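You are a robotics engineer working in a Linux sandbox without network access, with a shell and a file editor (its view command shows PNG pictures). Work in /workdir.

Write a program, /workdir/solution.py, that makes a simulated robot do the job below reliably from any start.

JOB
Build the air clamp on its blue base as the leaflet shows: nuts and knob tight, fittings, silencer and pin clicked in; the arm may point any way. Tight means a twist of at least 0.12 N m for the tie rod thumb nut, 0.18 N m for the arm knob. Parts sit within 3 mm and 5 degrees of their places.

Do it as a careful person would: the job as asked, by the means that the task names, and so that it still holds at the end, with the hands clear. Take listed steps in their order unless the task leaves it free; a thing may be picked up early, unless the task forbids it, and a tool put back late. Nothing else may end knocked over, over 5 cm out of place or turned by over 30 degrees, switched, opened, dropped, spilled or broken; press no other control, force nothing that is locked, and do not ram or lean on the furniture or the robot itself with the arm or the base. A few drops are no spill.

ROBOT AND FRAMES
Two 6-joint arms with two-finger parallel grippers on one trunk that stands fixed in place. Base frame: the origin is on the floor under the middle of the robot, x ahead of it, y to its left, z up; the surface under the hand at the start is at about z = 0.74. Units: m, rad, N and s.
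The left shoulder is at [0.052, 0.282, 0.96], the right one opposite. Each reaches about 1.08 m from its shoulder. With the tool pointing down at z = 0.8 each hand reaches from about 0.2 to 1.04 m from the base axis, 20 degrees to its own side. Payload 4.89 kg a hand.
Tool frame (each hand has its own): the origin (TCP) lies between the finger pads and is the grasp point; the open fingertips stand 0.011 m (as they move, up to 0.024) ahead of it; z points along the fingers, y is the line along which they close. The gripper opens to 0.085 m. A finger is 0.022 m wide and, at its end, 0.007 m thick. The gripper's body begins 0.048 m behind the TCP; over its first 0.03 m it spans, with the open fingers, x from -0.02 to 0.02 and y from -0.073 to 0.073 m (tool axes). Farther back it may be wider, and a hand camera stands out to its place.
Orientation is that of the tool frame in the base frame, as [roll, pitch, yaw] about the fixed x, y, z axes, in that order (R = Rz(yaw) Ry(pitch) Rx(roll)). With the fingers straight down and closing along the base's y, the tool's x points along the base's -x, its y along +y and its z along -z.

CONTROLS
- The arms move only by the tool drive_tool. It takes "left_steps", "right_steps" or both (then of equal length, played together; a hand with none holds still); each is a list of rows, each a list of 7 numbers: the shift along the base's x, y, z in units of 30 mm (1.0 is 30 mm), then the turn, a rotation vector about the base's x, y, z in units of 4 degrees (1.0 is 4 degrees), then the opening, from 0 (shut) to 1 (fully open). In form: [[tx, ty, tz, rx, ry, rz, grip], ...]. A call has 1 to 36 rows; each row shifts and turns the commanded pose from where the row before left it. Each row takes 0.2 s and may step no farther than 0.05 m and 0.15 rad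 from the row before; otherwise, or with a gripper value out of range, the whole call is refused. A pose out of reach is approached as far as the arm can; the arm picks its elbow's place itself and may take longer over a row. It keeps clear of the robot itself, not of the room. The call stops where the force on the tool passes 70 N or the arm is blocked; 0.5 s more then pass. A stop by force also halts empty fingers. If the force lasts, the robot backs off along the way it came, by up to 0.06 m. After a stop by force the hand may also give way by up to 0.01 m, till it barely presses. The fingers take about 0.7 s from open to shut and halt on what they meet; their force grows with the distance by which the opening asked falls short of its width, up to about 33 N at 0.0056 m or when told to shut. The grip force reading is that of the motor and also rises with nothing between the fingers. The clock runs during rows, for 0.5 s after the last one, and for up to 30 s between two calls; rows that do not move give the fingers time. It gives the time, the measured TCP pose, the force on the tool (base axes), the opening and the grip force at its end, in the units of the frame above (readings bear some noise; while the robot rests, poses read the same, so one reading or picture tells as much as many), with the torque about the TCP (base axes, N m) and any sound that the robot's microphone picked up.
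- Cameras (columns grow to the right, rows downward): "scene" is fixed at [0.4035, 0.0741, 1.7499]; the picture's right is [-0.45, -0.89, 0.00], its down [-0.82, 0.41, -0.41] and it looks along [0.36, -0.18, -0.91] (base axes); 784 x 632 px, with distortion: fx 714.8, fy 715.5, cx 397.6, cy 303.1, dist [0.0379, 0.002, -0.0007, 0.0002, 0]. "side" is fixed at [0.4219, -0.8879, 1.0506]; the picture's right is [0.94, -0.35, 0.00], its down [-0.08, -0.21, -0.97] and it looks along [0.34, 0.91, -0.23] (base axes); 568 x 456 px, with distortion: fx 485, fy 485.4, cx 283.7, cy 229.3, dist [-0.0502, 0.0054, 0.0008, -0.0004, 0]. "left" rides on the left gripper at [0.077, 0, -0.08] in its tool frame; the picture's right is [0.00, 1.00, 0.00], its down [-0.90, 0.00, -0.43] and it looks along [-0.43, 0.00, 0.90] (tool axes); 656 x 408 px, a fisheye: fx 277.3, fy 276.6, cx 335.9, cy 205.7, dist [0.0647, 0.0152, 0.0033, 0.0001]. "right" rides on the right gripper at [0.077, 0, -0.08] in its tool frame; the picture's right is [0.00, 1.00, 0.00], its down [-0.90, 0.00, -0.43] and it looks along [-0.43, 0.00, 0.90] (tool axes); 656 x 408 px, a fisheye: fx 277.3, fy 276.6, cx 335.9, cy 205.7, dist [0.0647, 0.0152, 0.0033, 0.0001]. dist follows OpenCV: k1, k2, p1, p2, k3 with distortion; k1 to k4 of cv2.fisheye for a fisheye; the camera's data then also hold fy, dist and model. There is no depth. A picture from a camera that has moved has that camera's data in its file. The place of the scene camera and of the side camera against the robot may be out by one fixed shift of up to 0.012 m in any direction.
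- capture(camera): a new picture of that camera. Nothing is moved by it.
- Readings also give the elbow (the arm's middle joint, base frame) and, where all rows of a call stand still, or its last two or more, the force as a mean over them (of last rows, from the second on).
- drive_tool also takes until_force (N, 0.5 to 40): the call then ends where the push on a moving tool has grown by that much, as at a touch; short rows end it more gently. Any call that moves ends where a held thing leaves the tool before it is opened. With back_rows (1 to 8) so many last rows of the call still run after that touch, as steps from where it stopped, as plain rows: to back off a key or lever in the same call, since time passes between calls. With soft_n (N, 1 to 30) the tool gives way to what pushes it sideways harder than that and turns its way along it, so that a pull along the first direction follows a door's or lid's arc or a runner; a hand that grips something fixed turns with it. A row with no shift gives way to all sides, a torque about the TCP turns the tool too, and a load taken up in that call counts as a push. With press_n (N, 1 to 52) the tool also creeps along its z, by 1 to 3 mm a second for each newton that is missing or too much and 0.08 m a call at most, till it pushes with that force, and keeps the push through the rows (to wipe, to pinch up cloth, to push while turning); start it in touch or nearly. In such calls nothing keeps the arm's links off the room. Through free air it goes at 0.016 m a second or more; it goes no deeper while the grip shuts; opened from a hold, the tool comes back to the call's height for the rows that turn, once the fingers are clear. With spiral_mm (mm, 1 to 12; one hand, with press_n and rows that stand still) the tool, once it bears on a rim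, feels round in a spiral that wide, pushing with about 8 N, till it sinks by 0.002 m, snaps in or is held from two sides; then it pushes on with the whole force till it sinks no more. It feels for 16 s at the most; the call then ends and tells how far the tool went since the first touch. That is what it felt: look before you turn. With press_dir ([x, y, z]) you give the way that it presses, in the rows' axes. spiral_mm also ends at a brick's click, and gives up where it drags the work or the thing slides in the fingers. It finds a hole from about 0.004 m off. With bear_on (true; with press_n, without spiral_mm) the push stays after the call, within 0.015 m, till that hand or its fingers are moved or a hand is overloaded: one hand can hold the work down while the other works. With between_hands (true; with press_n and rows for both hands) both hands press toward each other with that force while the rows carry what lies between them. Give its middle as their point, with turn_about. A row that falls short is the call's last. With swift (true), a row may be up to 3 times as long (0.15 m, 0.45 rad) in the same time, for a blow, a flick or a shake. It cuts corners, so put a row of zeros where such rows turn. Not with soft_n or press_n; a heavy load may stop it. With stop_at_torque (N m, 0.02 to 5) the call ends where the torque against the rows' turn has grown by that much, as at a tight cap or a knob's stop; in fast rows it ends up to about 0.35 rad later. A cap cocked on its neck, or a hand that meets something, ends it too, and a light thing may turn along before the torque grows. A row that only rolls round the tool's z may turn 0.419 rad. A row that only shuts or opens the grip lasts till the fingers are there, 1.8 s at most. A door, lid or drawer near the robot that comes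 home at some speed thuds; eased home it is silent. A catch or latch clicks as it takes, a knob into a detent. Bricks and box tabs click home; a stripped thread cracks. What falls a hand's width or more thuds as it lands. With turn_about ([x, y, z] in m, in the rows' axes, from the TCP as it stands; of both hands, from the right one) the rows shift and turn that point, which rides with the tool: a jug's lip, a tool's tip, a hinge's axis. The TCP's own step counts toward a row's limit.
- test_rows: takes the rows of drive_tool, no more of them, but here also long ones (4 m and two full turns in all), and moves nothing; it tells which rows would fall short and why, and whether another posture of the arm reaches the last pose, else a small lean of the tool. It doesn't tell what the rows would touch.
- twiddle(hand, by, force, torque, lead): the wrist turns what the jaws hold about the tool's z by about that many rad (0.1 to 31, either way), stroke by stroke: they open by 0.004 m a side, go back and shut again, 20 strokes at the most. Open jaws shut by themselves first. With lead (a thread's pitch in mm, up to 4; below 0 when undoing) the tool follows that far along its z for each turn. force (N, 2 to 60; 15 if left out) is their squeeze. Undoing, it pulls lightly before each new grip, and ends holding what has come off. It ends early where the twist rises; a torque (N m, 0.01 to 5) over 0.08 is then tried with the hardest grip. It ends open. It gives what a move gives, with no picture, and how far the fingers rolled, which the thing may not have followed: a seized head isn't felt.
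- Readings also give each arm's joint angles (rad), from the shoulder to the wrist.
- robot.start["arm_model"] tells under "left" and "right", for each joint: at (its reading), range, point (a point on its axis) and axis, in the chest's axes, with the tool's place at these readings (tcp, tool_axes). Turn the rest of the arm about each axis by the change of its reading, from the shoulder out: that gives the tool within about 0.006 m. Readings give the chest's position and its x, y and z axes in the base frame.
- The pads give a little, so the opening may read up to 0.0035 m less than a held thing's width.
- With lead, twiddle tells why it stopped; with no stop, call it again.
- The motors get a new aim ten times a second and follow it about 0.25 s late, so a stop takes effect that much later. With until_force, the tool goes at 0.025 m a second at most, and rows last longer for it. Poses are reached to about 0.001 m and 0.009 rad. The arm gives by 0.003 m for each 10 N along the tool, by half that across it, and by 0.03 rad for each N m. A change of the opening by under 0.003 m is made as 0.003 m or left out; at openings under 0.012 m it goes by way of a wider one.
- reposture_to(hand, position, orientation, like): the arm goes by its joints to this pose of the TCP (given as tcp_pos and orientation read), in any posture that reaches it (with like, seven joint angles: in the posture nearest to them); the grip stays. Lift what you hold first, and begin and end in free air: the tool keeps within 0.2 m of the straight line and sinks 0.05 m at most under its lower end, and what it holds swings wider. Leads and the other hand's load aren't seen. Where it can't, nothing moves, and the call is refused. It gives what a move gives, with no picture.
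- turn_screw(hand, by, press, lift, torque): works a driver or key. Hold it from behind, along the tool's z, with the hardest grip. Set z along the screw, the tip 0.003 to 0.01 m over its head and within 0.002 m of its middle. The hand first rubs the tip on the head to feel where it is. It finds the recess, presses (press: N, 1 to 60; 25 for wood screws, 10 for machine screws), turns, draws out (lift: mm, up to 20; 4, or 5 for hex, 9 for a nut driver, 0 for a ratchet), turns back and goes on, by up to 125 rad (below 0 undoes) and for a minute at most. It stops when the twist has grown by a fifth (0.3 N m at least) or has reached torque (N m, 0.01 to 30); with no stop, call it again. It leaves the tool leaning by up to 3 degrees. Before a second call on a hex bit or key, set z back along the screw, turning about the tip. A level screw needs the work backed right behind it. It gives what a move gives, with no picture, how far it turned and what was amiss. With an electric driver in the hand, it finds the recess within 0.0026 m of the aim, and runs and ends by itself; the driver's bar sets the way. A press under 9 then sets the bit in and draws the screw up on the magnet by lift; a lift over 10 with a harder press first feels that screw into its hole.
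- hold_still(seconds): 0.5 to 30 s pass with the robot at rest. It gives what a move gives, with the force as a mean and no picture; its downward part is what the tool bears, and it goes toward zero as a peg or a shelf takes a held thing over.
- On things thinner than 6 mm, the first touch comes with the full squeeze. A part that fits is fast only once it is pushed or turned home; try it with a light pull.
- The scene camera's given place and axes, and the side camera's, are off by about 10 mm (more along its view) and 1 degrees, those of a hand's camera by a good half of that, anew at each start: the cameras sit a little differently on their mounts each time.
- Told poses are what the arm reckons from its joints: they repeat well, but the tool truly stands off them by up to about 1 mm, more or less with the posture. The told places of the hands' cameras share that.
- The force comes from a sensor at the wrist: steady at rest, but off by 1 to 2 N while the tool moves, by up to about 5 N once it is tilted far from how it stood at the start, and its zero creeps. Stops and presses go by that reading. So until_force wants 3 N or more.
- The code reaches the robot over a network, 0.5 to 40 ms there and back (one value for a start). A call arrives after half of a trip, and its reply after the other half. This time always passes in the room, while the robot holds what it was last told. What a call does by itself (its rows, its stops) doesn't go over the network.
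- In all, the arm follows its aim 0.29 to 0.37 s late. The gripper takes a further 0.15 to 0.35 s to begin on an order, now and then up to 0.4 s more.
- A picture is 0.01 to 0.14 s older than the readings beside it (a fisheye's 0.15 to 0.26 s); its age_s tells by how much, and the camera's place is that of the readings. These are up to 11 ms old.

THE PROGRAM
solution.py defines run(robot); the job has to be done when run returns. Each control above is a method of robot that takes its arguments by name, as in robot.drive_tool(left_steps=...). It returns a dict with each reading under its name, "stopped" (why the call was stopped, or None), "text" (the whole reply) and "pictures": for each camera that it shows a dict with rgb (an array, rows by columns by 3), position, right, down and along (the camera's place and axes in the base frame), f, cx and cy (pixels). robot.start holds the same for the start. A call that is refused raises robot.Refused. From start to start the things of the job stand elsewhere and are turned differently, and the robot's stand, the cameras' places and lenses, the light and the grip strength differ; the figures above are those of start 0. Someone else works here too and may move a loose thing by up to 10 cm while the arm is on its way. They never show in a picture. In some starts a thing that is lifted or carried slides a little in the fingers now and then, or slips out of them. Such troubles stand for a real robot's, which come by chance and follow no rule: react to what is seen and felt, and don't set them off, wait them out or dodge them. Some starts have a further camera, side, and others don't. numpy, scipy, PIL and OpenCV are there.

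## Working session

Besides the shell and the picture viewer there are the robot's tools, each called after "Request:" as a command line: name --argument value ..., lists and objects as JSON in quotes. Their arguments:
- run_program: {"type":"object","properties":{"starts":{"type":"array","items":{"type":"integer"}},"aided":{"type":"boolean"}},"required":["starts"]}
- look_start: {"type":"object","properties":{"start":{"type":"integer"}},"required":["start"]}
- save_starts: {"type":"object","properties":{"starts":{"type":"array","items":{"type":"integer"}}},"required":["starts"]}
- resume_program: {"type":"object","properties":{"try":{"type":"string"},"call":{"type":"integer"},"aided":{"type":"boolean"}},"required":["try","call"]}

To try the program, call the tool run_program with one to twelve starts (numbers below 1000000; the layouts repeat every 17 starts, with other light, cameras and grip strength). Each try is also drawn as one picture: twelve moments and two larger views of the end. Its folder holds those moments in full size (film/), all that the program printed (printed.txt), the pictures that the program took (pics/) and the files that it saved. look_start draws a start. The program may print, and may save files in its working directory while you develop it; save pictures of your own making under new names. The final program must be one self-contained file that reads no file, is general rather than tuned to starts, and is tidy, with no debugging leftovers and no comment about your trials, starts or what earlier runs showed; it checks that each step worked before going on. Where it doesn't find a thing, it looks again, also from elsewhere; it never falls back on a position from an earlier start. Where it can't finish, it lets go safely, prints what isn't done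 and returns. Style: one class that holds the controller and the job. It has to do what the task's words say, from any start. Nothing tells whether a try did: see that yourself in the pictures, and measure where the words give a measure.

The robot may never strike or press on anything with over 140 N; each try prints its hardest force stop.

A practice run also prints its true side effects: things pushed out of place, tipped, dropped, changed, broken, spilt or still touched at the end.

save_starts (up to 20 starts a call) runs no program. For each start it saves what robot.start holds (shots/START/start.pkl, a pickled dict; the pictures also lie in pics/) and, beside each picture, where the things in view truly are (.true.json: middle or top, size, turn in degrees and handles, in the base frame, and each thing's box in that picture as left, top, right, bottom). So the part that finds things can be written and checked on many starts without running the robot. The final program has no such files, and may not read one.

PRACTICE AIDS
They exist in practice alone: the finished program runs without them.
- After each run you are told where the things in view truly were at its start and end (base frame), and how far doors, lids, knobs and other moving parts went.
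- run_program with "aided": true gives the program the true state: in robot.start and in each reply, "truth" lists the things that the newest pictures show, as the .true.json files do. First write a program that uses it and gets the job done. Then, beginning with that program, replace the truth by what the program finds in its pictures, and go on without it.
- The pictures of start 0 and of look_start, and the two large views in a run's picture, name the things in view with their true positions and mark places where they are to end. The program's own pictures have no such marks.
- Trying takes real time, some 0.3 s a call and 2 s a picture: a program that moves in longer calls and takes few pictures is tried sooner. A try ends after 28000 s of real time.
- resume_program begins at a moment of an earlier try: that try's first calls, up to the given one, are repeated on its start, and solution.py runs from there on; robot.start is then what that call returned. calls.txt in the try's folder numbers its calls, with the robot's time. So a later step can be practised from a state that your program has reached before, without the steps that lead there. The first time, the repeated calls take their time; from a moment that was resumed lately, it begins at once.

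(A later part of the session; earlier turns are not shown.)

```bash
cd /workdir; cat src/parts/b_init.py
```

```text
class ClampBuilder:
    """The controller of both arms and the job. A step that fails raises RuntimeError with its reason."""

    def __init__(self, robot):
        self.robot = robot
        self.readings = robot.start
        self.asked = {hand: FULL_OPENING for hand in SIDE}
        self.errors = {hand: np.zeros((3, 3)) for hand in SIDE}
        self.grey = {hand: np.full(3, 128.0) for hand in SIDE}
        self.things = []
        self.lost = []
        self.base = None
        self.held = None
        self.placed = None
        self.snapped = False
        self.at_work = None
        self.done = 0
        self.aims = {hand: SimpleNamespace(place=self.tool(hand)[0], axes=self.tool(hand)[1], landings=1)
                     for hand in SIDE}

    # ---------------------------------------------------------------- moving

    def tool(self, hand):
        """The tool's measured place and axes."""
        return (self.readings[hand + '_tcp_pos'] + self.errors[hand][2],
                Rotation.from_euler('xyz', self.readings[hand + '_orientation']).as_matrix())

    def pose(self, hand):
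        (place, axes), joints = self.tool(hand), self.readings[hand + '_joint angles']
        about = SIDE[hand] * np.degrees(joints[6] - joints[0])
        yaw = about + wrap(np.degrees(np.arctan2(-axes[0, 1], axes[1, 1])) - about)
        return np.r_[place, yaw, np.degrees(np.arctan2(-axes[2, 0], -axes[2, 2]))]

    def opening(self, hand):
        return self.readings[hand + '_opening']

    def wind(self, hand):
        """The last joint's angle, counted like the yaw."""
        return SIDE[hand] * np.degrees(self.readings[hand + '_joint angles'][6])

    def play(self, hand, rows, **options):
        """Runs rows of a shift (m) and a turn (degrees). Tells whether they ran to the end."""
        aim = self.aims[hand]
        for row in rows:
            aim.place, aim.axes = aim.place + row[:3], turn(1, row[3:]) @ aim.axes
        rows = [np.r_[row[:3] / 0.03, row[3:] / 4, self.asked[hand] / FULL_OPENING].tolist() for row in rows]
        for first in range(0, len(rows), 36):
            try:
                self.readings = self.robot.drive_tool(**{hand + '_steps': rows[first:first + 36]}, **options)
            except self.robot.Refused as refusal:
                self.reckon_aim(hand)
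                raise RuntimeError(f'a move was refused ({refusal})')
            self.snapped |= 'snap' in self.readings.get('heard', '')
            if self.readings['stopped']:
                break
        if self.readings['stopped'] or 'press_n' in options:
            self.reckon_aim(hand)
        self.track_held()
        return not self.readings['stopped']

    def drive(self, hand, poses, rest=0, **options):
        """Takes a hand through poses, a row each, then rests some rows. Tells whether it ran to the end."""
        aim, rows = self.aims[hand], []
        place, axes = aim.place + self.errors[hand][2], aim.axes
        for pose in poses:
            shift, twist = pose[:3] - place, Rotation.from_matrix(tool_axes(pose) @ axes.T).as_rotvec(degrees=True)
            count = 1 + int(max(np.linalg.norm(shift) / 0.049, np.linalg.norm(twist) / 8.4))
            rows += [np.r_[shift, twist] / count] * count
            place, axes = pose[:3], tool_axes(pose)
        arrived = self.play(hand, rows + [np.zeros(6)] * rest, **options)
        if arrived and poses:
            self.reckon_aim(hand, aim.landings)
        return arrived

    def roll(self, hand, wind, pace=23.5, sink=0.0, **options):
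        """Sinks a little, then rolls the tool about its own axis until the last joint stands at this angle."""
        angle = self.wind(hand) - wind
        count = 1 + int(abs(angle) / pace)
        rows = [np.r_[0, 0, 0, self.aims[hand].axes[:, 2] * angle / count]] * count
        return self.play(hand, [np.r_[-sink * UP, 0, 0, 0]] * (sink > 0) + rows, **options)

    def reckon_aim(self, hand, landings=0):
        """Rows count from the commanded pose, which is not told. The arm lands scattered round it, so it is
        reckoned as a running mean over the landings, begun anew after a stop or a push."""
        aim, (place, axes) = self.aims[hand], self.tool(hand)
        shift, twist = place - self.errors[hand][2] - aim.place, Rotation.from_matrix(axes @ aim.axes.T).as_rotvec()
        self.note('aim', landings, shift * 1000, twist * 57.3)
        aim.landings = min(landings + 1, 5) if np.linalg.norm(shift) < 2 * MM and np.linalg.norm(twist) < 0.02 else 1
        aim.place, aim.axes = aim.place + shift / aim.landings, cv2.Rodrigues(twist / aim.landings)[0] @ aim.axes

    def track_held(self):
        """Keeps the held part's pose up to date, and notices when it has left the fingers."""
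        if self.held:
            item, (place, axes) = self.held.item, self.tool(self.held.hand)
            item.place, item.axes = place + axes @ self.held.offset, axes @ self.held.axes
            if self.opening(self.held.hand) < self.held.width - 3 * MM or 'left the tool' in self.readings['text']:
                self.held = None
                self.lose(item)
                raise RuntimeError(f'the {item.kind} slipped out of the fingers')

    def set_fingers(self, hand, opening):
        self.asked[hand] = min(opening, FULL_OPENING)
        self.play(hand, [np.zeros(6)] * 2)

    def feel(self, hand, goal, force):
        """Moves slowly toward the goal, but stops at a touch. Tells whether it got there."""
        return self.drive(hand, between(self.pose(hand), goal, 4.5 * MM, 2), until_force=force)

    def press(self, hand, force, **options):
        """Pushes straight down with a force, then eases off. Tells whether a spiral found its way into something."""
        free = self.readings[hand + '_ft_force'][2]
        self.play(hand, [np.zeros(6)] * 8, press_n=force, press_dir=[0, 0, -1], **options)
        caught, push = 'two sides' in (self.readings['stopped'] or ''), self.readings[hand + '_ft_force'][2] - free
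        self.note('press', force, options, push, self.readings.get('heard'), caught)
        self.aims[hand].place[2] -= max(push, 0) * GIVE
        self.drive(hand, [self.pose(hand)], rest=1)
        return caught

    def travel(self, hand, goal, opening=None):
        """Takes a hand through free air to the goal. The other arm goes to its side first."""
        if self.at_work not in (hand, None):
            self.park(self.at_work)
        self.at_work = hand
        self.follow(hand, self.route(hand, goal, opening), opening)

    def follow(self, hand, stations, opening=None):
        pace, poses = 0.03 if self.held else 0.042, []
        for start, end in zip(stations, stations[1:]):
            poses += [drawn_in(hand, pose) for pose in between(start, end, pace, 7, eased=True)]
        self.asked[hand] = self.asked[hand] if opening is None else min(opening, FULL_OPENING)
        for way in (poses, stations[-1:]):
            if not self.drive(hand, way, rest=2):
                break
            if np.linalg.norm((self.pose(hand) - stations[-1])[:3]) < 3 * MM:
                return
        raise RuntimeError(f'the {hand} hand was held up on its way')

    def park(self, hand):
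        self.follow(hand, self.route(hand, np.array([0.5, 0.58 * SIDE[hand], 1.0, 0, 0])))
        if self.at_work == hand:
            self.at_work = None

    def clear_above(self, hand, pose, *openings):
        """The first pose from this one upward that is in reach and well clear of all things."""
        cloud, pose = self.obstacles(), drawn_in(hand, pose)
        while pose[2] < 1.1 and min(self.clearance(hand, pose, width, cloud) for width in openings) < 0.012:
            pose = drawn_in(hand, raised(pose, 0.01))
        return pose

    def withdraw(self, hand):
        """Lifts an open hand straight out from between the things."""
        start = self.pose(hand)
        top = self.clear_above(hand, raised(start, 0.03), 0, self.opening(hand), FULL_OPENING)
        self.follow(hand, [start, np.r_[start[:2], top[2:]], top] if within_reach(hand, np.r_[start[:2], top[2:]])
                    else [start, drawn_in(hand, raised(start, 0.02)), top])

    def look(self, hand):
        return self.make_view(hand, self.robot.capture(camera=hand)['pictures'][hand], self.readings)
```

```bash
cd /workdir; cat src/parts/c_vision.py src/parts/d_find.py
```

```text
    # ---------------------------------------------------------------- pictures

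    def make_view(self, hand, picture, readings):
        """Prepares a picture: the camera's told place, colours against the table's, and edge directions."""
        tool = Rotation.from_euler('xyz', readings[hand + '_orientation']).as_matrix()
        tcp = np.array(readings[hand + '_tcp_pos'])
        told = np.array([picture['right'], picture['down'], picture['along']]).T
        view = SimpleNamespace(
            hand=hand, lens=picture, tool=tool, tcp=tcp, gripper=gripper_table(readings[hand + '_opening']),
            told_axes=Rotation.from_matrix([told, tool @ CAMERA_AXES]).mean().as_matrix(),
            told_eye=(np.array(picture['position']) + tcp + tool @ CAMERA_PLACE) / 2)
        smooth = cv2.GaussianBlur(picture['rgb'].astype(np.float32), (0, 0), 0.9)
        rows, columns = np.indices(smooth.shape[:2])
        view.usable = np.hypot((columns - picture['cx']) / picture['f'], (rows - picture['cy']) / picture['fy']) < 1.15
        view.usable[:4] = view.usable[-4:] = view.usable[:, :4] = view.usable[:, -4:] = False
        table = np.array(list(itertools.product(spread(0.6, 1.0, 0.015), spread(-0.55, 0.55, 0.015), [TABLE])))
        table = table[self.visible(view, table, ())]
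        grey = np.median(sample(smooth, self.project(view, table)), axis=0) if len(table) > 30 else self.grey[hand]
        self.grey[hand] = view.grey = grey
        logs = np.log((smooth / grey + 0.06) / 1.06)
        view.tones = np.dstack([logs[..., 0] - logs[..., 1], logs[..., 2] - logs[..., 1], logs.mean(2)]).astype(np.float16)
        slope = (cv2.Sobel(logs, -1, 1, 0) + 1j * cv2.Sobel(logs, -1, 0, 1)) / 8
        doubled = (slope ** 2).mean(2) / ((abs(slope) ** 2).mean(2) + 0.025 ** 2)
        view.edges = np.dstack([doubled.real, doubled.imag]).astype(np.float16)
        return view

    def camera(self, view):
        """The camera's place and axes, with the errors of its mount and of its arm taken out."""
        shift, twist, arm_error = self.errors[view.hand]
        return view.told_eye + view.told_axes @ shift + arm_error, view.told_axes @ cv2.Rodrigues(twist)[0]

    def project(self, view, points):
        eye, axes = self.camera(view)
        local, lens = (points - eye) @ axes, view.lens
        off_axis = np.hypot(local[..., 0], local[..., 1]) + 1e-12
        angle = np.arctan2(off_axis, local[..., 2])
        scale = angle * np.polyval([*lens['dist'][::-1], 1], angle * angle) / off_axis
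        return local[..., :2] * scale[..., None] * (lens['f'], lens['fy']) + (lens['cx'], lens['cy'])

    def visible(self, view, points, things, own=None):
        """Which points lie in the picture, hidden neither by the fingers nor by these things."""
        eye = self.camera(view)[0]
        seen = sample(view.usable, self.project(view, points))
        seen[seen] = ~hidden(np.delete(view.gripper, 2, 0), (points[seen] - view.tcp) @ view.tool,
                             (eye - view.tcp) @ view.tool, 2.5 * MM)
        if own is not None:
            seen[seen] = ~hidden(own.model.table, (points[seen] - own.place) @ own.axes,
                                 (eye - own.place) @ own.axes, -0.3 * MM)
        if not seen.any():
            return seen
        rays = points[seen] - eye
        rays /= np.linalg.norm(rays, axis=1, keepdims=True)
        for other in things:
            toward = other.place + other.axes[:, 2] * other.model.height / 2 - eye
            size = np.hypot(other.model.radius, other.model.height / 2)
            if other is not own and seen.any() and toward @ toward - max((rays @ toward).max(), 0) ** 2 < size ** 2:
                seen[seen] = ~hidden(other.model.table, (points[seen] - other.place) @ other.axes,
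                                     (eye - other.place) @ other.axes, 0.7 * MM)
        return seen

    def seen_edges(self, view, item):
        """A thing's visible edge points, with their pixels and the edges' normals in the picture."""
        points, tangents = outline(item, self.camera(view)[0])
        seen = self.visible(view, points, self.things, item)
        points, tangents = points[seen], tangents[seen]
        pixels = self.project(view, points)
        along = self.project(view, points + 1e-4 * tangents) - pixels
        normals = np.c_[along[:, 1], -along[:, 0]] / (np.linalg.norm(along, axis=1, keepdims=True) + 1e-12)
        return points, pixels, normals

    def pixel_slopes(self, view, points):
        """How far the points' pixels move for a shift along each axis: points by axes by 2."""
        return (self.project(view, points[:, None] + 1e-5 * np.eye(3)) - self.project(view, points)[:, None]) / 1e-5

    # ---------------------------------------------------------------- fitting models to pictures

    def scores(self, item, views, shifts=np.zeros((1, 3))):
        """How well edges and colours bear out the thing after each shift, and how many points tell."""
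        edge_sum, colour_sum, edge_count, colour_count = 0.0, 0.0, 0, 0
        skin, colours = item.model.skin @ item.axes.T + item.place, item.model.colours
        for view in views:
            points, pixels, normals = self.seen_edges(view, item)
            moved = pixels[:, None] + shifts @ self.pixel_slopes(view, points)
            doubled = np.c_[normals[:, 0] ** 2 - normals[:, 1] ** 2, 2 * normals[:, 0] * normals[:, 1]]
            edge_sum += np.einsum('nj,nkj->k', doubled, sample(view.edges, moved))
            edge_count += len(points)
            seen = self.visible(view, skin, self.things, item)
            for colour in set(colours[seen]):
                points = skin[seen & (colours == colour)]
                moved = self.project(view, points)[:, None] + shifts @ self.pixel_slopes(view, points)
                colour_sum += colour_match(sample(view.tones, moved), colour, item.state == 'inside').sum(0)
            colour_count += seen.sum()
        return edge_sum / max(edge_count, 1), colour_sum / max(colour_count, 1) + 0 * edge_sum, edge_count

    def search(self, item, views, reach, step, angles=(0,), rises=(0,)):
        """Moves the thing to the best of the level shifts within reach, the rises and the turns by these angles."""
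        line_up = np.arange(-round(reach / step), round(reach / step) + 1) * step
        shifts = np.array(list(itertools.product(line_up, line_up, rises)))
        middle, results = middle_of(item), []
        for axes in [turn(angle) @ item.axes for angle in angles]:
            item.place, item.axes = middle - axes @ item.model.middle, axes
            edge, colour, _ = self.scores(item, views, shifts)
            results.append(((edge + colour).max(), item.place + shifts[(edge + colour).argmax()], axes))
        best, item.place, item.axes = max(results, key=lambda result: result[0])
        return best

    @staticmethod
    def edge_offsets(view, pixels, normals, reach):
        """The offset along each normal to the edge in the picture, and whether there is one."""
        steps = np.arange(-reach - 2, reach + 2.01, 0.25)
        profile = 0
        for aside in (-0.7, 0, 0.7):
            grid = (pixels + aside * normals[:, ::-1] * (1, -1))[:, None] + normals[:, None] * steps[:, None]
            profile = profile + cv2.remap(view.lens['rgb'], grid.astype(np.float32), None, cv2.INTER_CUBIC) / 3
        slope = 4 * np.linalg.norm(gaussian_filter1d(profile * 128 / view.grey, 2.0, axis=1, order=1), axis=2)
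        before, here, after = slope[:, 7:-9], slope[:, 8:-8], slope[:, 9:-7]
        rank = np.sqrt(here) * ((here >= before) & (here > after)) * np.exp(-0.5 * (steps[8:-8] / reach) ** 2)
        at = np.arange(len(pixels)), rank.argmax(1)
        between = 0.5 * (before[at] - after[at]) / np.minimum(before[at] - 2 * here[at] + after[at], -1e-6)
        return steps[8:-8][at[1]] + 0.25 * between.clip(-1, 1), (rank[at] > 0) & (here[at] > 5)

    def refine(self, items, views, freedom=(5, 5, 0, 0, 0, 5), reaches=(3, 2, 1.5, 1.5), calibrate=False):
        """Fits the things' poses to the edges; freedom is how far they may shift (mm) and turn (degrees).

        With calibrate, the errors of the cameras' mounts and of the arms are fitted too.
        """
        freedom = np.maximum(freedom, 1e-4) * np.repeat([MM, np.pi / 180], 3)
        leeway = np.repeat([0.01, 0.02, 0.0003], 3) * (1 if calibrate else 1e-6)
        prior = np.r_[leeway, leeway, np.tile(freedom, len(items))] ** -2
        total = np.zeros(len(prior))
        for reach in reaches:
            slopes, offsets = [np.zeros((0, len(prior)))], [np.zeros(0)]
            for view, (index, item) in itertools.product(views, enumerate(items)):
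                if np.linalg.norm(item.place - view.told_eye) > 0.5:
                    continue
                points, pixels, normals = self.seen_edges(view, item)
                if len(points) < 6:
                    continue
                offset, found = self.edge_offsets(view, pixels, normals, reach)
                points, (eye, axes) = points[found], self.camera(view)
                pull = np.einsum('nij,nj->ni', self.pixel_slopes(view, points), normals[found])
                rows, first = np.zeros((len(points), len(prior))), 9 * (view.hand == 'right')
                rows[:, first:first + 9] = -np.c_[pull @ axes, np.cross(points - eye, pull) @ axes, pull]
                rows[:, 18 + 6 * index:24 + 6 * index] = np.c_[pull, np.cross(points - item.place, pull)]
                slopes.append(rows)
                offsets.append(offset[found])
            slopes, offsets, step = np.vstack(slopes), np.concatenate(offsets), np.zeros(len(prior))
            for scale in (1, 0.5, 0.3, 0.3):
                weighted = slopes.T / (1 + ((offsets - slopes @ step) / (scale * reach)) ** 2)
                step = np.linalg.solve(weighted @ slopes + np.diag(prior), weighted @ offsets - prior * total)
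            total += step
            for item, change in zip(items, step[18:].reshape(-1, 6)):
                item.place, item.axes = item.place + change[:3], cv2.Rodrigues(change[3:])[0] @ item.axes
            if calibrate:
                for hand, change in zip(SIDE, step[:18].reshape(2, 3, 3)):
                    self.errors[hand] += change


    def calibrate(self, base, views):
        """Fits both cameras' mounts and the base's pose to views from all round the base."""
        def in_camera(view, point):
            eye, axes = self.camera(view)
            return (point - eye) @ axes

        def misses(unknown):
            self.errors['left'][:2], self.errors['right'][:2] = unknown[:12].reshape(2, 2, 3)
            seen = np.array([in_camera(view, np.r_[unknown[12:], TABLE]) for view in views]) - marks
            return np.r_[np.ravel(seen * (1, 1, 0.4)) / MM, unknown[:12] / 0.01]

        for reach, step in ((0.018, 0.002), (0.004, 0.001)):
            marks = []
            for view in views:
                self.things = [thing('base', base.place, base.axes)]
                self.search(self.things[0], [view], reach, step, rises=np.linspace(-reach, reach, 9))
                marks.append(in_camera(view, self.things[0].place))
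            first = np.r_[self.errors['left'][:2].ravel(), self.errors['right'][:2].ravel(), base.place[:2]]
            best = least_squares(misses, first, loss='cauchy', x_scale=MM).x
            misses(best)
            base.place[:2] = best[12:]
        self.things = [base]
        self.search(base, views, 0.001, 0.001, np.arange(-6, 7, 1.5))
        self.refine([base], views, reaches=(4, 4, 3, 2, 1.5), calibrate=True)

    # ---------------------------------------------------------------- finding things

    def nearest_views(self, item, views, count):
        """The views that show most of a thing from closest by."""
        points = item.model.skin[::1 + len(item.model.skin) // 30] @ item.axes.T + item.place
        views = sorted(views, key=lambda view: np.linalg.norm(points.mean(0) - view.told_eye))[:3 * count]
        worth = [self.visible(view, points, ()).mean() / np.linalg.norm(points.mean(0) - view.told_eye) ** 2
                 for view in views]
        return [views[index] for index in np.argsort(worth)[::-1][:count] if worth[index] > 0]

    def seeds(self, sign, foot, views, area, count, known=()):
        """The places where a map of the table, made from the views at the sign's height, shows it best.

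        A sign without a colour is any cluster of edges. The known things are blanked out of the pictures.
        """
        colour, height, inner, outer = sign
        cell = 2 * MM
        xs, ys = (np.arange(low, high, 5 * cell) for low, high in area.T)
        coarse = np.stack(np.meshgrid(xs, ys, [foot + height * MM], indexing='ij'), -1).reshape(-1, 3)
        total, weights = 0, 1e-9
        for view in views:
            rays = self.camera(view)[0] - coarse
            length = np.linalg.norm(rays, axis=1)
            weight = (np.maximum(rays[:, 2], 0) / length) ** 6 / length ** 4
            close = length < 0.6
            weight[close] *= self.visible(view, coarse[close], ())
            layers = np.c_[self.project(view, coarse), weight * close].reshape(len(xs), len(ys), 3)
            layers = cv2.resize(layers.astype(np.float32), None, fx=5, fy=5)
            new = np.ones(view.usable.shape, np.uint8)
            for other in known:
                if self.visible(view, middle_of(other)[None], ())[0]:
                    cv2.fillConvexPoly(new, cv2.convexHull(self.project(view, points_of(other)).astype(np.int32)), 0)
            match = (colour_match(sample(view.tones, layers), colour) if colour
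                     else np.linalg.norm(sample(view.edges, layers), axis=2))
            total += layers[..., 2] * sample(new, layers) * match
            weights += layers[..., 2]
        span = np.arange(-(outer + 6) // 2, (outer + 6) // 2 + 1) * 2.0
        radius = np.hypot(*np.meshgrid(span, span))
        inside = (radius >= inner) & (radius <= outer)
        around = ~inside & (radius <= outer + 6)
        fit = cv2.filter2D(total / (weights + 1), -1, inside / inside.sum() - around / around.sum())
        peaks = np.argwhere((fit == cv2.dilate(fit, np.ones((outer // 2 + 5,) * 2))) & (fit > 0.04))
        peaks = peaks[np.argsort(-fit[tuple(peaks.T)])]
        places = np.c_[area[0] + (peaks - 2) * cell, np.full(len(peaks), foot)]
        free = (place for place in places if self.gap(place + np.outer((4, height), MM * UP), self.things) > 0)
        return list(itertools.islice(free, count))

    @staticmethod
    def gap(points, things):
        """The least distance of some points from some things, taken without their bores."""
        filled = np.r_[np.ones(7), 0]
        return min([distance(other.model.table * filled, (points - other.place) @ other.axes).min()
                    for other in things], default=1.0)

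    def borne_out(self, item, views):
        """How well the views bear out a thing: under 1 is too little."""
        edge, colour, count = self.scores(item, views)
        return float(min(edge[0] / 0.45, colour[0] / 0.3) * (1 + edge[0] + colour[0]) / 1.75) if count >= 8 else 0.0

    def candidates(self, kind, views, count, level, area, tip=0):
        """Fits a kind of thing, tipped by an angle, to the places on a level that show its sign.

        Gives the best fits, each with the views that tell most about it.
        """
        sign, period, axes, rough = SIGNS[kind], MODELS[kind].period, turn(-tip, (0, 1, 0)), []
        if tip:
            sign = (None if kind == 'nut' else sign[0], middle_of(resting(kind, np.zeros(3), axes))[2] / MM, 0, 8)
            period = period if tip == 180 else 360 if kind in ONE_WAY_UP else 180
        tries = 2 * count + 5 if kind != 'nut' else 30 if tip else 100
        for spot in self.seeds(sign, level, views, area, tries, self.of_kind(kind)):
            item = resting(kind, spot, axes)
            near = self.nearest_views(item, views, 5)
            if near and period:
                reach, step = (0.032, 0.004) if MODELS[kind].period else (0.008, 0.002)
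                self.search(item, near[:2], reach, step, np.arange(0, period, 10) - period / 2)
                rough.append((self.search(item, near[:3], 0.006, 0.002, (-6, -3, 0, 3, 6)), item, near))
            elif near:
                rough.append((self.search(item, near[:3], 0.005, 0.001), item, near))
        for _, item, near in sorted(rough, key=lambda candidate: -candidate[0])[:3 * count + 2]:
            self.search(item, near, 0.003, 0.001, (-2, 0, 2) if period else (0,))
            self.refine([item], near, reaches=(2, 1.5))
            yield item, near

    def has_room(self, item):
        """Whether a thing stands clear of all known things."""
        body = item.model.skin @ item.axes.T + item.place
        return self.gap(body[body[:, 2] > body[:, 2].min() + MM], self.things) > -3 * MM

    def find(self, kind, views, count):
        """Adds up to count further things of a kind that stand as they were laid out."""
        fits = [(self.borne_out(item, near), item) for item, near in self.candidates(kind, views, count, FEET[kind], WORK_AREA)]
        self.note('find', kind, sorted([round(c[0], 2) for c in fits])[::-1])
        for worth, item in sorted(fits, key=lambda fit: -fit[0]):
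            if worth >= 1.2 and count and self.has_room(item):
                self.things.append(item)
                count -= 1

    def in_sight(self, item, views):
        """Near 1 unless known things hide most of a thing in the views."""
        seen, all_told = (sum(self.visible(view, points_of(item)[::5], things).sum() for view in views)
                          for things in (self.things, ()))
        return min(seen / max(0.7 * all_told, 1), 1)

    def fallen_fits(self, kind, views, area):
        """Fits of a part that may stand, lie or lean, on the table or on something else: (worth, part), best first."""
        tips = [0] + [MODELS[kind].lying] * (not MODELS[kind].period) + [180] * (kind in ONE_WAY_UP)
        anchor, fits = self.anchor(), []
        levels = [TABLE, RACK_TOP, TABLE + 0.028] + [points_of(anchor)[:, 2].max()] * (anchor is not self.base)
        for level, tip in itertools.product(levels, tips):
            for item, near in self.candidates(kind, views, 1, level, area.clip(*WORK_AREA), tip):
                if level == TABLE:
                    fits.append((self.borne_out(item, near) * self.in_sight(item, near), thing(kind, item.place, item.axes)))
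                self.search(item, near, 0.002, 0.001, rises=MM * np.arange(-8, 9, 2))
                self.refine([item], near, freedom=(5, 5, 5, 8, 8, 5), reaches=(4, 3, 2, 1.5))
                low = points_of(item)[:, 2].min() - TABLE
                if abs(low) < 3 * MM or (low > 0 and self.gap(points_of(item), self.things) < 4 * MM):
                    fits.append((0.9 * self.borne_out(item, near) * self.in_sight(item, near), item))
        best = []
        for worth, item in sorted(fits, key=lambda fit: -fit[0]):
            apart = all(np.linalg.norm(middle_of(item) - middle_of(other)) > 0.025 for _, other in best)
            if worth > 0.35 and apart and self.has_room(item):
                best.append((worth, item))
        self.note('fallen', kind, [(round(w, 2), (middle_of(i) * 1000).round(), round(np.degrees(np.arccos(i.axes[2, 2].clip(-1, 1))))) for w, i in best[:4]])
        return best

    def find_leaflet(self, views):
        """Finds the leaflet, which leans back from the robot and must not be touched."""
        candidates = []
        for place in self.seeds(SIGNS['leaflet'], TABLE, views, WORK_AREA, 2):
            leaflet = thing('leaflet', place - (0.06, 0, 0), turn(-LEAFLET_LEAN, (0, 1, 0)), 'fixed')
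            near = self.nearest_views(leaflet, views, 8)
            for step in (0.012, 0.012, 0.012, 0.012, 0.006, 0.003, 0.002):
                self.search(leaflet, near, 4 * step, step, 400 * step * np.arange(-1, 2))
            self.refine([leaflet], near, reaches=(4, 3, 2))
            candidates.append((self.borne_out(leaflet, near), leaflet))
        worth, leaflet = max(candidates, key=lambda candidate: candidate[0], default=(0, None))
        self.note('leaflet', [c[0] for c in candidates], leaflet and leaflet.place)
        return [leaflet] if worth > 0.6 else []
```

```bash
cd /workdir; cat src/parts/e_plan.py; sed -n 1,260p src/parts/f_job.py
```

```text
    # ---------------------------------------------------------------- planning

    def obstacles(self, *without):
        """Points on all known things."""
        clouds = [points_of(item) for item in self.things if not any(item is other for other in without)]
        cloud = np.vstack(clouds + [np.zeros((0, 3))])
        return cloud[cloud[:, 2] > TABLE + MM]

    @staticmethod
    def clearance(hand, pose, opening, cloud, held=None):
        """The least gap (up to 0.02) that the arm, the hand and what it holds leave to the points and the table.

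        The fingertips count as 4 mm shorter, as they are meant to work right over surfaces.
        """
        axes, solids, joints = tool_axes(pose), gripper_table(opening, 4 * MM), posture(hand, pose).joints
        local = (cloud - pose[:3]) @ axes
        near = local[(abs(local - (0.025, 0, -0.09)) < (0.11, 0.095, 0.135)).all(1)]
        lowest = pose[2] + solids[:, :3] @ axes[2] - solids[:, 3:6] @ abs(axes[2])
        gaps = [0.02, distance(solids, near).min(initial=1), lowest.min() - TABLE + MM]
        balls = np.vstack([np.linspace(start, end, count) for start, end, count in zip(joints, joints[1:], (11, 5, 4))])
        high = cloud[cloud[:, 2] > balls[:, 2].min() - 0.07]
        gaps += [cdist(balls, high).min(initial=1) - 0.05, balls[:, 2].min() - TABLE - 0.05]
        if held:
            local = (local - held.offset) @ held.axes
            reach = held.item.model.radius + held.item.model.height + 0.02
            gaps.append(distance(held.item.model.table, local[(abs(local) < reach).all(1)]).min(initial=1))
            gaps.append((held.item.model.cloud @ held.axes.T + held.offset).dot(axes[2]).min() + pose[2] - TABLE)
        return min(gaps)

    def route(self, hand, goal, opening=None):
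        """Stations to the goal: up, across and down, at the least height that keeps clear of all things."""
        start, cloud = self.pose(hand), self.obstacles(self.held and self.held.item)
        openings = {round(width, 3) for width in (self.opening(hand), opening) if width is not None}
        best = (-1, None)
        for back, height in itertools.product((0, 0.1), np.arange(min(start[2], goal[2]), 1.1, 0.025)):
            first, last = (raised(pose, max(height - pose[2], 0)) for pose in (start, goal))
            detour = [(first + last) / 2 - (back, 0, 0, 0, 0)] if back else []
            stations, worst = [start, first, *detour, last, goal], 0
            for pose in (pose for leg in zip(stations, stations[1:]) for pose in between(*leg, 0.012, 6)):
                pose = drawn_in(hand, pose)
                from_ends = min(np.linalg.norm((pose - end)[:3]) for end in (start, goal))
                gap = min(self.clearance(hand, pose, width, cloud, self.held) for width in openings)
                upright = min(np.linalg.norm((pose - end) * (1, 1, 0, MM, MM)) for end in (start, goal)) < MM
                wanted = 1.5 * MM if upright else min(0.015, 2 * MM + 0.3 * from_ends)
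                worst = min(worst, gap - wanted, 0 if within_reach(hand, pose) else -1)
                if worst <= best[0]:
                    break
            if worst > best[0]:
                best = (worst, stations)
            if worst == 0:
                break
        self.note('route', best[0])
        if best[0] < -4 * MM:
            raise RuntimeError(f'the {hand} hand has no free way')
        return best[1]

    def cheapest(self, hand, options, opening, cloud, rises, fall=0):
        """The option that is best once its clearance on the way down counts: (cost, pose, height left to fall)."""
        best = (np.inf, None, 0)
        for cost, pose in options:
            if cost + 0.1 + 20 * best[2] >= best[0]:
                break
            short = 0
            while short <= fall:
                lack = (4 if short else 1.5) * MM - self.clearance(hand, raised(pose, short), opening, cloud)
                if lack <= 0:
                    gap = min(self.clearance(hand, raised(pose, rise), opening, cloud) for rise in rises if rise >= short)
                    cost += max(0, 5 - gap / MM) * 0.5 + 25 * short
                    if gap > 1.5 * MM and cost < best[0]:
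                        best = (cost, pose, short)
                    break
                short += lack + MM
        return best

    def plan(self, item, step=None, hands=tuple(SIDE), tilts=TILTS, holds=None, lift=0.015):
        """The best hand, grip and tilt to take a part with; with a step, also to bring it to its place."""
        cloud, others, target = self.obstacles(), self.obstacles(item), step and self.target_of(step)
        options, best = [], None
        for hand, hold, tilt in itertools.product(hands, holds or GRIPS[item.kind], tilts):
            takes = grip_poses(hand, item, hold, tilt, lift)
            if not stands(item):
                takes = sorted(((cost + resting_tilt(item, pose)[1], pose) for cost, pose in takes
                                if self.clearance(hand, pose, hold.width, others) > MM), key=lambda option: option[0])
            puts = grip_poses(hand, target, hold, tilt, step.top + 4 * MM) if step and takes else [(0, None)]
            cost = abs(tilt) / (15 if item.model.radius > 0.015 else 8) + 0.3 * (hand != self.at_work) + 3 * bool(hold.aside)
            if takes and puts:
                options.append((cost + takes[0][0] + puts[0][0], cost, hand, hold, takes, puts))
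        for least, cost, hand, hold, takes, puts in sorted(options, key=lambda option: option[0]):
            if best and least + 0.2 + 20 * best.short >= best.cost:
                break
            take = self.cheapest(hand, takes, hold.width + SPARE_OPENING, cloud, (0, 0.012, 0.03))
            put = (0, None, 0)
            if step and take[0] < np.inf:
                put = self.cheapest(hand, puts, hold.width + 0.008, others, np.arange(0, step.top + 0.012, 0.008), step.fall)
            cost += take[0] + put[0]
            if cost < (best.cost if best else np.inf):
                best = SimpleNamespace(cost=cost, item=item, hand=hand, hold=hold, take=take[1], put=put[1], short=put[2])
        return best

    # ---------------------------------------------------------------- looking round

    def pictures_from(self, hand, viewpoints):
        """Takes pictures with the camera at each (eye, yaw, tilt), or as near to it as reach and room allow."""
        views = []
        for eye, yaw, tilt in viewpoints:
            pose = np.r_[eye, yaw, tilt]
            pose[:3] -= tool_axes(pose) @ CAMERA_PLACE
            with contextlib.suppress(RuntimeError):
                self.travel(hand, self.clear_above(hand, pose, FULL_OPENING), FULL_OPENING)
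                views.append(self.look(hand))
        return views

    def sweep(self, shift):
        """Pictures of the whole table, each hand over its own half."""
        views, lanes = [], np.array([0.52, 0.37, 0.22, 0.07]) - shift
        for hand, side in SIDE.items():
            views += self.pictures_from(hand, [((0.67 - shift / 2, side * y, 1.01), 0, 0) for y in lanes]
                                        + [((0.91, side * y, 1.03), -150 * side, -15) for y in lanes[::-1]])
        return views

    def circle(self, spot, ring=GLANCES, hand=None):
        """Pictures of a spot from several sides."""
        hand = hand or (self.at_work if abs(spot[1]) < 0.12 else None) or ('left' if spot[1] > 0 else 'right')
        viewpoints = []
        for turned, tilt, height in ring:
            yaw = posture(hand, np.r_[spot, 0, 0]).bearing + turned * SIDE[hand]
            viewpoints.append((spot + height * (UP - np.tan(np.radians(tilt + 15)) * turn(yaw)[:, 0]), yaw, tilt))
        return self.pictures_from(hand, viewpoints)

    def survey(self):
        """Finds the base, calibrates the cameras on it, and finds all other things."""
        self.park('right')
        views = []
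        for shift in (0, 0.07):
            views += self.sweep(shift)
            for seed in self.seeds(SIGNS['base'], TABLE, views, WORK_AREA, 2):
                base = thing('base', seed + (0.0187, 0, 0), state='fixed')
                self.things = [base]
                for hand in ('right', 'left'):
                    views += self.circle(seed + 0.026 * UP, RING, hand)
                near = [view for view in views if np.linalg.norm(view.told_eye - base.place) < 0.45
                        and len(self.seen_edges(view, base)[0]) > 90]
                self.calibrate(base, near)
                self.note('base', base.place * 1000, heading(base), self.borne_out(base, near))
                if self.borne_out(base, near) >= 1:
                    self.base = base
                    return self.take_stock(views)
                self.things, self.errors = [], {hand: np.zeros((3, 3)) for hand in SIDE}
        raise RuntimeError('the base was not found')

    def take_stock(self, views):
        """Finds the parts, their racks and the leaflet, and looks again for what is missing."""
        for shift in (None, 0.07):
            if shift:
                views = self.sweep(shift)
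            if not self.of_kind('leaflet'):
                self.things += self.find_leaflet(views)
            for kind in FEET:
                if self.missing(kind):
                    self.find(kind, views, self.missing(kind))
                    self.add_racks()
            self.refine([item for item in self.things if item.kind not in ROUGHLY_MODELLED], views,
                        reaches=(2, 1.5, 1.5), calibrate=True)
            self.note('stock', {kind: self.missing(kind) for kind in FEET if self.missing(kind)}, self.errors)
            if self.of_kind('leaflet') and not any(map(self.missing, FEET)):
                break
        self.lost = [thing(kind, self.base.place) for kind in FEET for _ in range(self.missing(kind))]

    def add_racks(self):
        """Each rack lies under its pair of parts."""
        for kind in ('gasket', 'fitting'):
            pair = self.of_kind(kind)
            if len(pair) == 2 and not self.of_kind(kind + ' rack'):
                (x, y, _), middle = pair[1].place - pair[0].place, (pair[0].place + pair[1].place) / 2
                axes = turn(np.degrees(np.arctan2(y, x)))
                self.things.append(thing(kind + ' rack', (*middle[:2], TABLE), axes, 'fixed'))

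    def of_kind(self, kind, state=None):
        return [item for item in self.things if item.kind == kind and state in (None, item.state)]

    def missing(self, kind):
        return sum(step.kind == kind for step in STEPS) - len(self.of_kind(kind))

    def confirm(self, item, views):
        """Fits a thing to new pictures. Tells whether it is still there, within a few mm."""
        before = item.place, item.axes
        self.search(item, views, 0.004, 0.001, (-8, -4, 0, 4, 8) if lies(item) else (0,))
        self.refine([item], views, reaches=(2, 1.5))
        worth = self.borne_out(item, views)
        self.note('confirm', item.kind, round(worth, 2), (item.place - before[0]) * 1000, heading(item))
        if worth < item.proof:
            item.place, item.axes = before
        return worth >= item.proof

    def lose(self, item):
        """Notes that a part is not where it was thought to be."""
        self.things = [other for other in self.things if other is not item]
        self.lost.append(item)
        if item is self.placed:
            self.placed = None

    def searches(self, spot):
        """Pictures in which to seek a lost part, with the area to seek in: first round a spot, then all over.

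        A part that fell may have knocked its neighbours away, so these are checked too.
        """
        views = self.circle(np.r_[spot[:2].clip(*WORK_AREA), TABLE])
        for other in list(self.things):
            if other.state == 'loose' and np.linalg.norm((other.place - spot)[:2]) < 0.09 and views:
                if not self.confirm(other, views):
                    self.lose(other)
        yield views, spot[:2] + np.array([[-0.16], [0.16]])
        for shift in (0, 0.07):
            yield self.sweep(shift), WORK_AREA

    def seek(self, kind, spot):
        """Finds a lost part. A doubtful fit gets a closer look."""
        for views, area in self.searches(spot):
            for worth, item in self.fallen_fits(kind, views, area)[:3] if views else ():
                if worth < 1.5:
                    middle = middle_of(item)
                    fits = self.fallen_fits(kind, self.circle(middle), middle[:2] + np.array([[-0.04], [0.04]]))
                    worth, item = fits[0] if fits else (0, None)
                if worth >= 0.7:
                    item.proof = 0.5
                    return item
        raise RuntimeError(f'the {kind} was not found')

    def anchor(self):
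        """The topmost large part of what is built."""
        return (self.of_kind('head', 'built') or self.of_kind('barrel', 'built') or [self.base])[0]

    def follow_base(self, views):
        """The base is not fixed. Where pictures show that it has moved, all that is built moves with it."""
        anchor = self.anchor()
        place, axes = anchor.place, anchor.axes
        self.search(anchor, views, 0.005, 0.001, (-4, -2, 0, 2, 4))
        self.refine([anchor], views, reaches=(2, 1.5))
        shift, twist, worth = anchor.place - place, anchor.axes @ axes.T, self.borne_out(anchor, views)
        anchor.place, anchor.axes = place, axes
        self.note('follow', anchor.kind, len(views), shift * 1000, np.degrees(twist[1, 0]), worth)
        if worth < 1.2 or (np.linalg.norm(shift) < 1.2 * MM and abs(twist[1, 0]) < 0.02):
            return
        if len(views) == 1:
            closer = self.circle(points_of(anchor).mean(0))
            return closer and self.follow_base(views + closer)
        for item in self.things:
            if item is self.base or item.state in ('built', 'inside'):
                item.place, item.axes = place + shift + twist @ (item.place - place), twist @ item.axes

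    # ---------------------------------------------------------------- handling parts

    def reach_for(self, plan, pose):
        """Brings the open fingers down round a part."""
        self.travel(plan.hand, drawn_in(plan.hand, raised(pose, 0.03)), plan.hold.width + SPARE_OPENING)
        if not self.feel(plan.hand, pose, 4) and self.pose(plan.hand)[2] > pose[2] + 2.5 * MM:
            self.lose(plan.item)
            raise RuntimeError(f'the fingers met something over the {plan.item.kind}')

    def take(self, plan):
        """Looks at a part from just above, grips it and lifts it."""
        item, hand, hold, opening = plan.item, plan.hand, plan.hold, plan.hold.width + SPARE_OPENING
        self.note('plan', item.kind, item.place, plan.cost, hand, 'take', plan.take, 'put', plan.put, plan.short * 1000, 'aside', hold.aside)
        self.travel(hand, self.clear_above(hand, raised(plan.take, 0.045), opening), opening)
        planned = heading(item)
        if not self.confirm(item, [self.look(hand)]):
            self.lose(item)
            raise RuntimeError(f'the {item.kind} is not where it was')
        self.reach_for(plan, grip_pose(hold, item, plan.take[3] + wrap(heading(item) - planned), plan.take[4]))
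        self.set_fingers(hand, 0)
        self.note('gripped', item.kind, self.opening(hand) * 1000, hold.width * 1000)
        if not -4.5 * MM < self.opening(hand) - hold.width < 2 * MM:
            self.lose(item)
            raise RuntimeError(f'the fingers missed the {item.kind}')
        self.hold_on(plan)
        if not self.drive(hand, between(self.pose(hand), raised(self.pose(hand), 0.015), 5 * MM, 2)):
            raise RuntimeError(f'the {item.kind} does not come up')

    def hold_on(self, plan):
        """Reckons how a part sits in the fingers, which have centred it and turned it parallel to their pads."""
        item, (place, axes) = plan.item, self.tool(plan.hand)
        ahead = np.cross(axes[:, 1], item.axes[:, 2])
        ahead /= np.linalg.norm(ahead)
        item.axes = np.c_[ahead, axes[:, 1], np.cross(ahead, axes[:, 1])] @ turn(-plan.hold.yaw)
        offset = (item.place - place) @ axes
        offset[1] = -plan.hold.aside
        self.held = SimpleNamespace(item=item, hand=plan.hand, hold=plan.hold, width=self.opening(plan.hand),
                                    offset=offset, axes=axes.T @ item.axes, seen=0)
        self.held.seen = self.slide_seen()

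    def slide_seen(self):
        """How far below its reckoned place a picture shows the held part."""
        item, view = self.held.item, self.look(self.held.hand)
        self.track_held()
        level = item.place[2]
        self.study(item, view)
        self.search(item, [view], 0, 1, rises=MM * np.arange(-12, 3, 0.5))
        self.refine([item], [view], freedom=(0, 0, 3, 0, 0, 0), reaches=(1.5, 1.5))
        slide = level - item.place[2] if self.borne_out(item, [view]) >= 0.7 else self.held.seen
        self.note('slide', item.kind, slide * 1000, self.borne_out(item, [view]))
        self.track_held()
        return slide

    def allow_for_slide(self):
        seen = self.slide_seen()
        if seen - self.held.seen > MM:
            self.held.offset = self.held.offset - (seen - self.held.seen) * self.tool(self.held.hand)[1][2]

    def holding_at(self, place, pose):
        """The hand's pose, turned as this one, that holds the held part's foot at a place."""
        return np.r_[place - tool_axes(pose) @ self.held.offset, pose[3:]]

    def release(self, hand):
        self.held = None
        self.set_fingers(hand, max(self.asked[hand], self.opening(hand) + 0.009))
        self.withdraw(hand)

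    def free_spots(self, item):
        """Spots on the table to set a part down on: those with room and near at hand first."""
        spots = np.array(list(itertools.product(*(np.arange(low, high, 0.02) for low, high in STAGING_AREA.T))))
        room = cdist(spots, self.obstacles(item)[::3, :2]).min(1) - max(item.model.radius, item.model.height / 2)
        way = np.linalg.norm(spots - item.place[:2], axis=1) + np.linalg.norm(spots - self.base.place[:2], axis=1)
        return spots[np.argsort(way - 12 * np.minimum(room, 0.06))][:30]

    def set_down(self, yaw):
        """Puts the held part on a free spot: upright and turned to this yaw as far as the grip allows."""
        item, hand, hold = self.held.item, self.held.hand, self.held.hold
        cloud, (tilt, miss) = self.obstacles(item), resting_tilt(item, self.pose(hand))
        for spot in self.free_spots(item):
            poses = [np.r_[0, 0, 0, yaw + hold.yaw + turned, tilt] for turned in range(0, 360, 15)]
            poses = [self.holding_at(resting(item.kind, (*spot, TABLE), tool_axes(pose) @ self.held.axes).place, pose)
                     for pose in poses]
            options = [(cost + abs(wrap(pose[3] - hold.yaw - yaw, item.model.period or 15)) / 15, pose)
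                       for cost, pose in reachable(hand, poses, 0.02)]
            options.sort(key=lambda option: option[0])
            _, pose, short = self.cheapest(hand, options, hold.width + SPARE_OPENING, cloud, (0, 0.012, 0.03), 0.011)
            if pose is not None:
                self.note('set down', item.kind, pose, miss, short * 1000)
                self.travel(hand, drawn_in(hand, raised(pose, 0.02 + short)))
                self.feel(hand, raised(pose, -4 * MM), 3)
                rest = resting(item.kind, (*middle_of(item)[:2], TABLE), turn(heading(item)) if miss < 10 else item.axes)
                item.place, item.axes, item.state = rest.place, rest.axes, 'loose'
                return self.release(hand)
        raise RuntimeError(f'there is no free spot for the {item.kind}')

    def lower(self, step, target, plan):
        """Lowers the held part along its guide; where it bears on a rim, it feels round for the way in.

        Tells whether the part has come far enough to be let go.
        """
        hand, item, force = plan.hand, plan.item, 8 if plan.item.kind in ('barrel', 'piston rod') else 4
        self.drive(hand, [self.holding_at(target.place + (step.top + 5 * MM) * UP, plan.put)])
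        goal = self.holding_at(target.place + (plan.short or (-10 if step.finish else -3) * MM) * UP, plan.put)
        enough = max(2.5 * MM, step.fall + 1.5 * MM)
        for width in (2, 4, 0):
            self.feel(hand, goal, force)
            self.note('touch', item.kind, (item.place - target.place) * 1000, self.readings[hand + '_ft_force'], plan.short * 1000)
            if width and item.place[2] - target.place[2] >= enough:
                if self.press(hand, force, spiral_mm=width):
```

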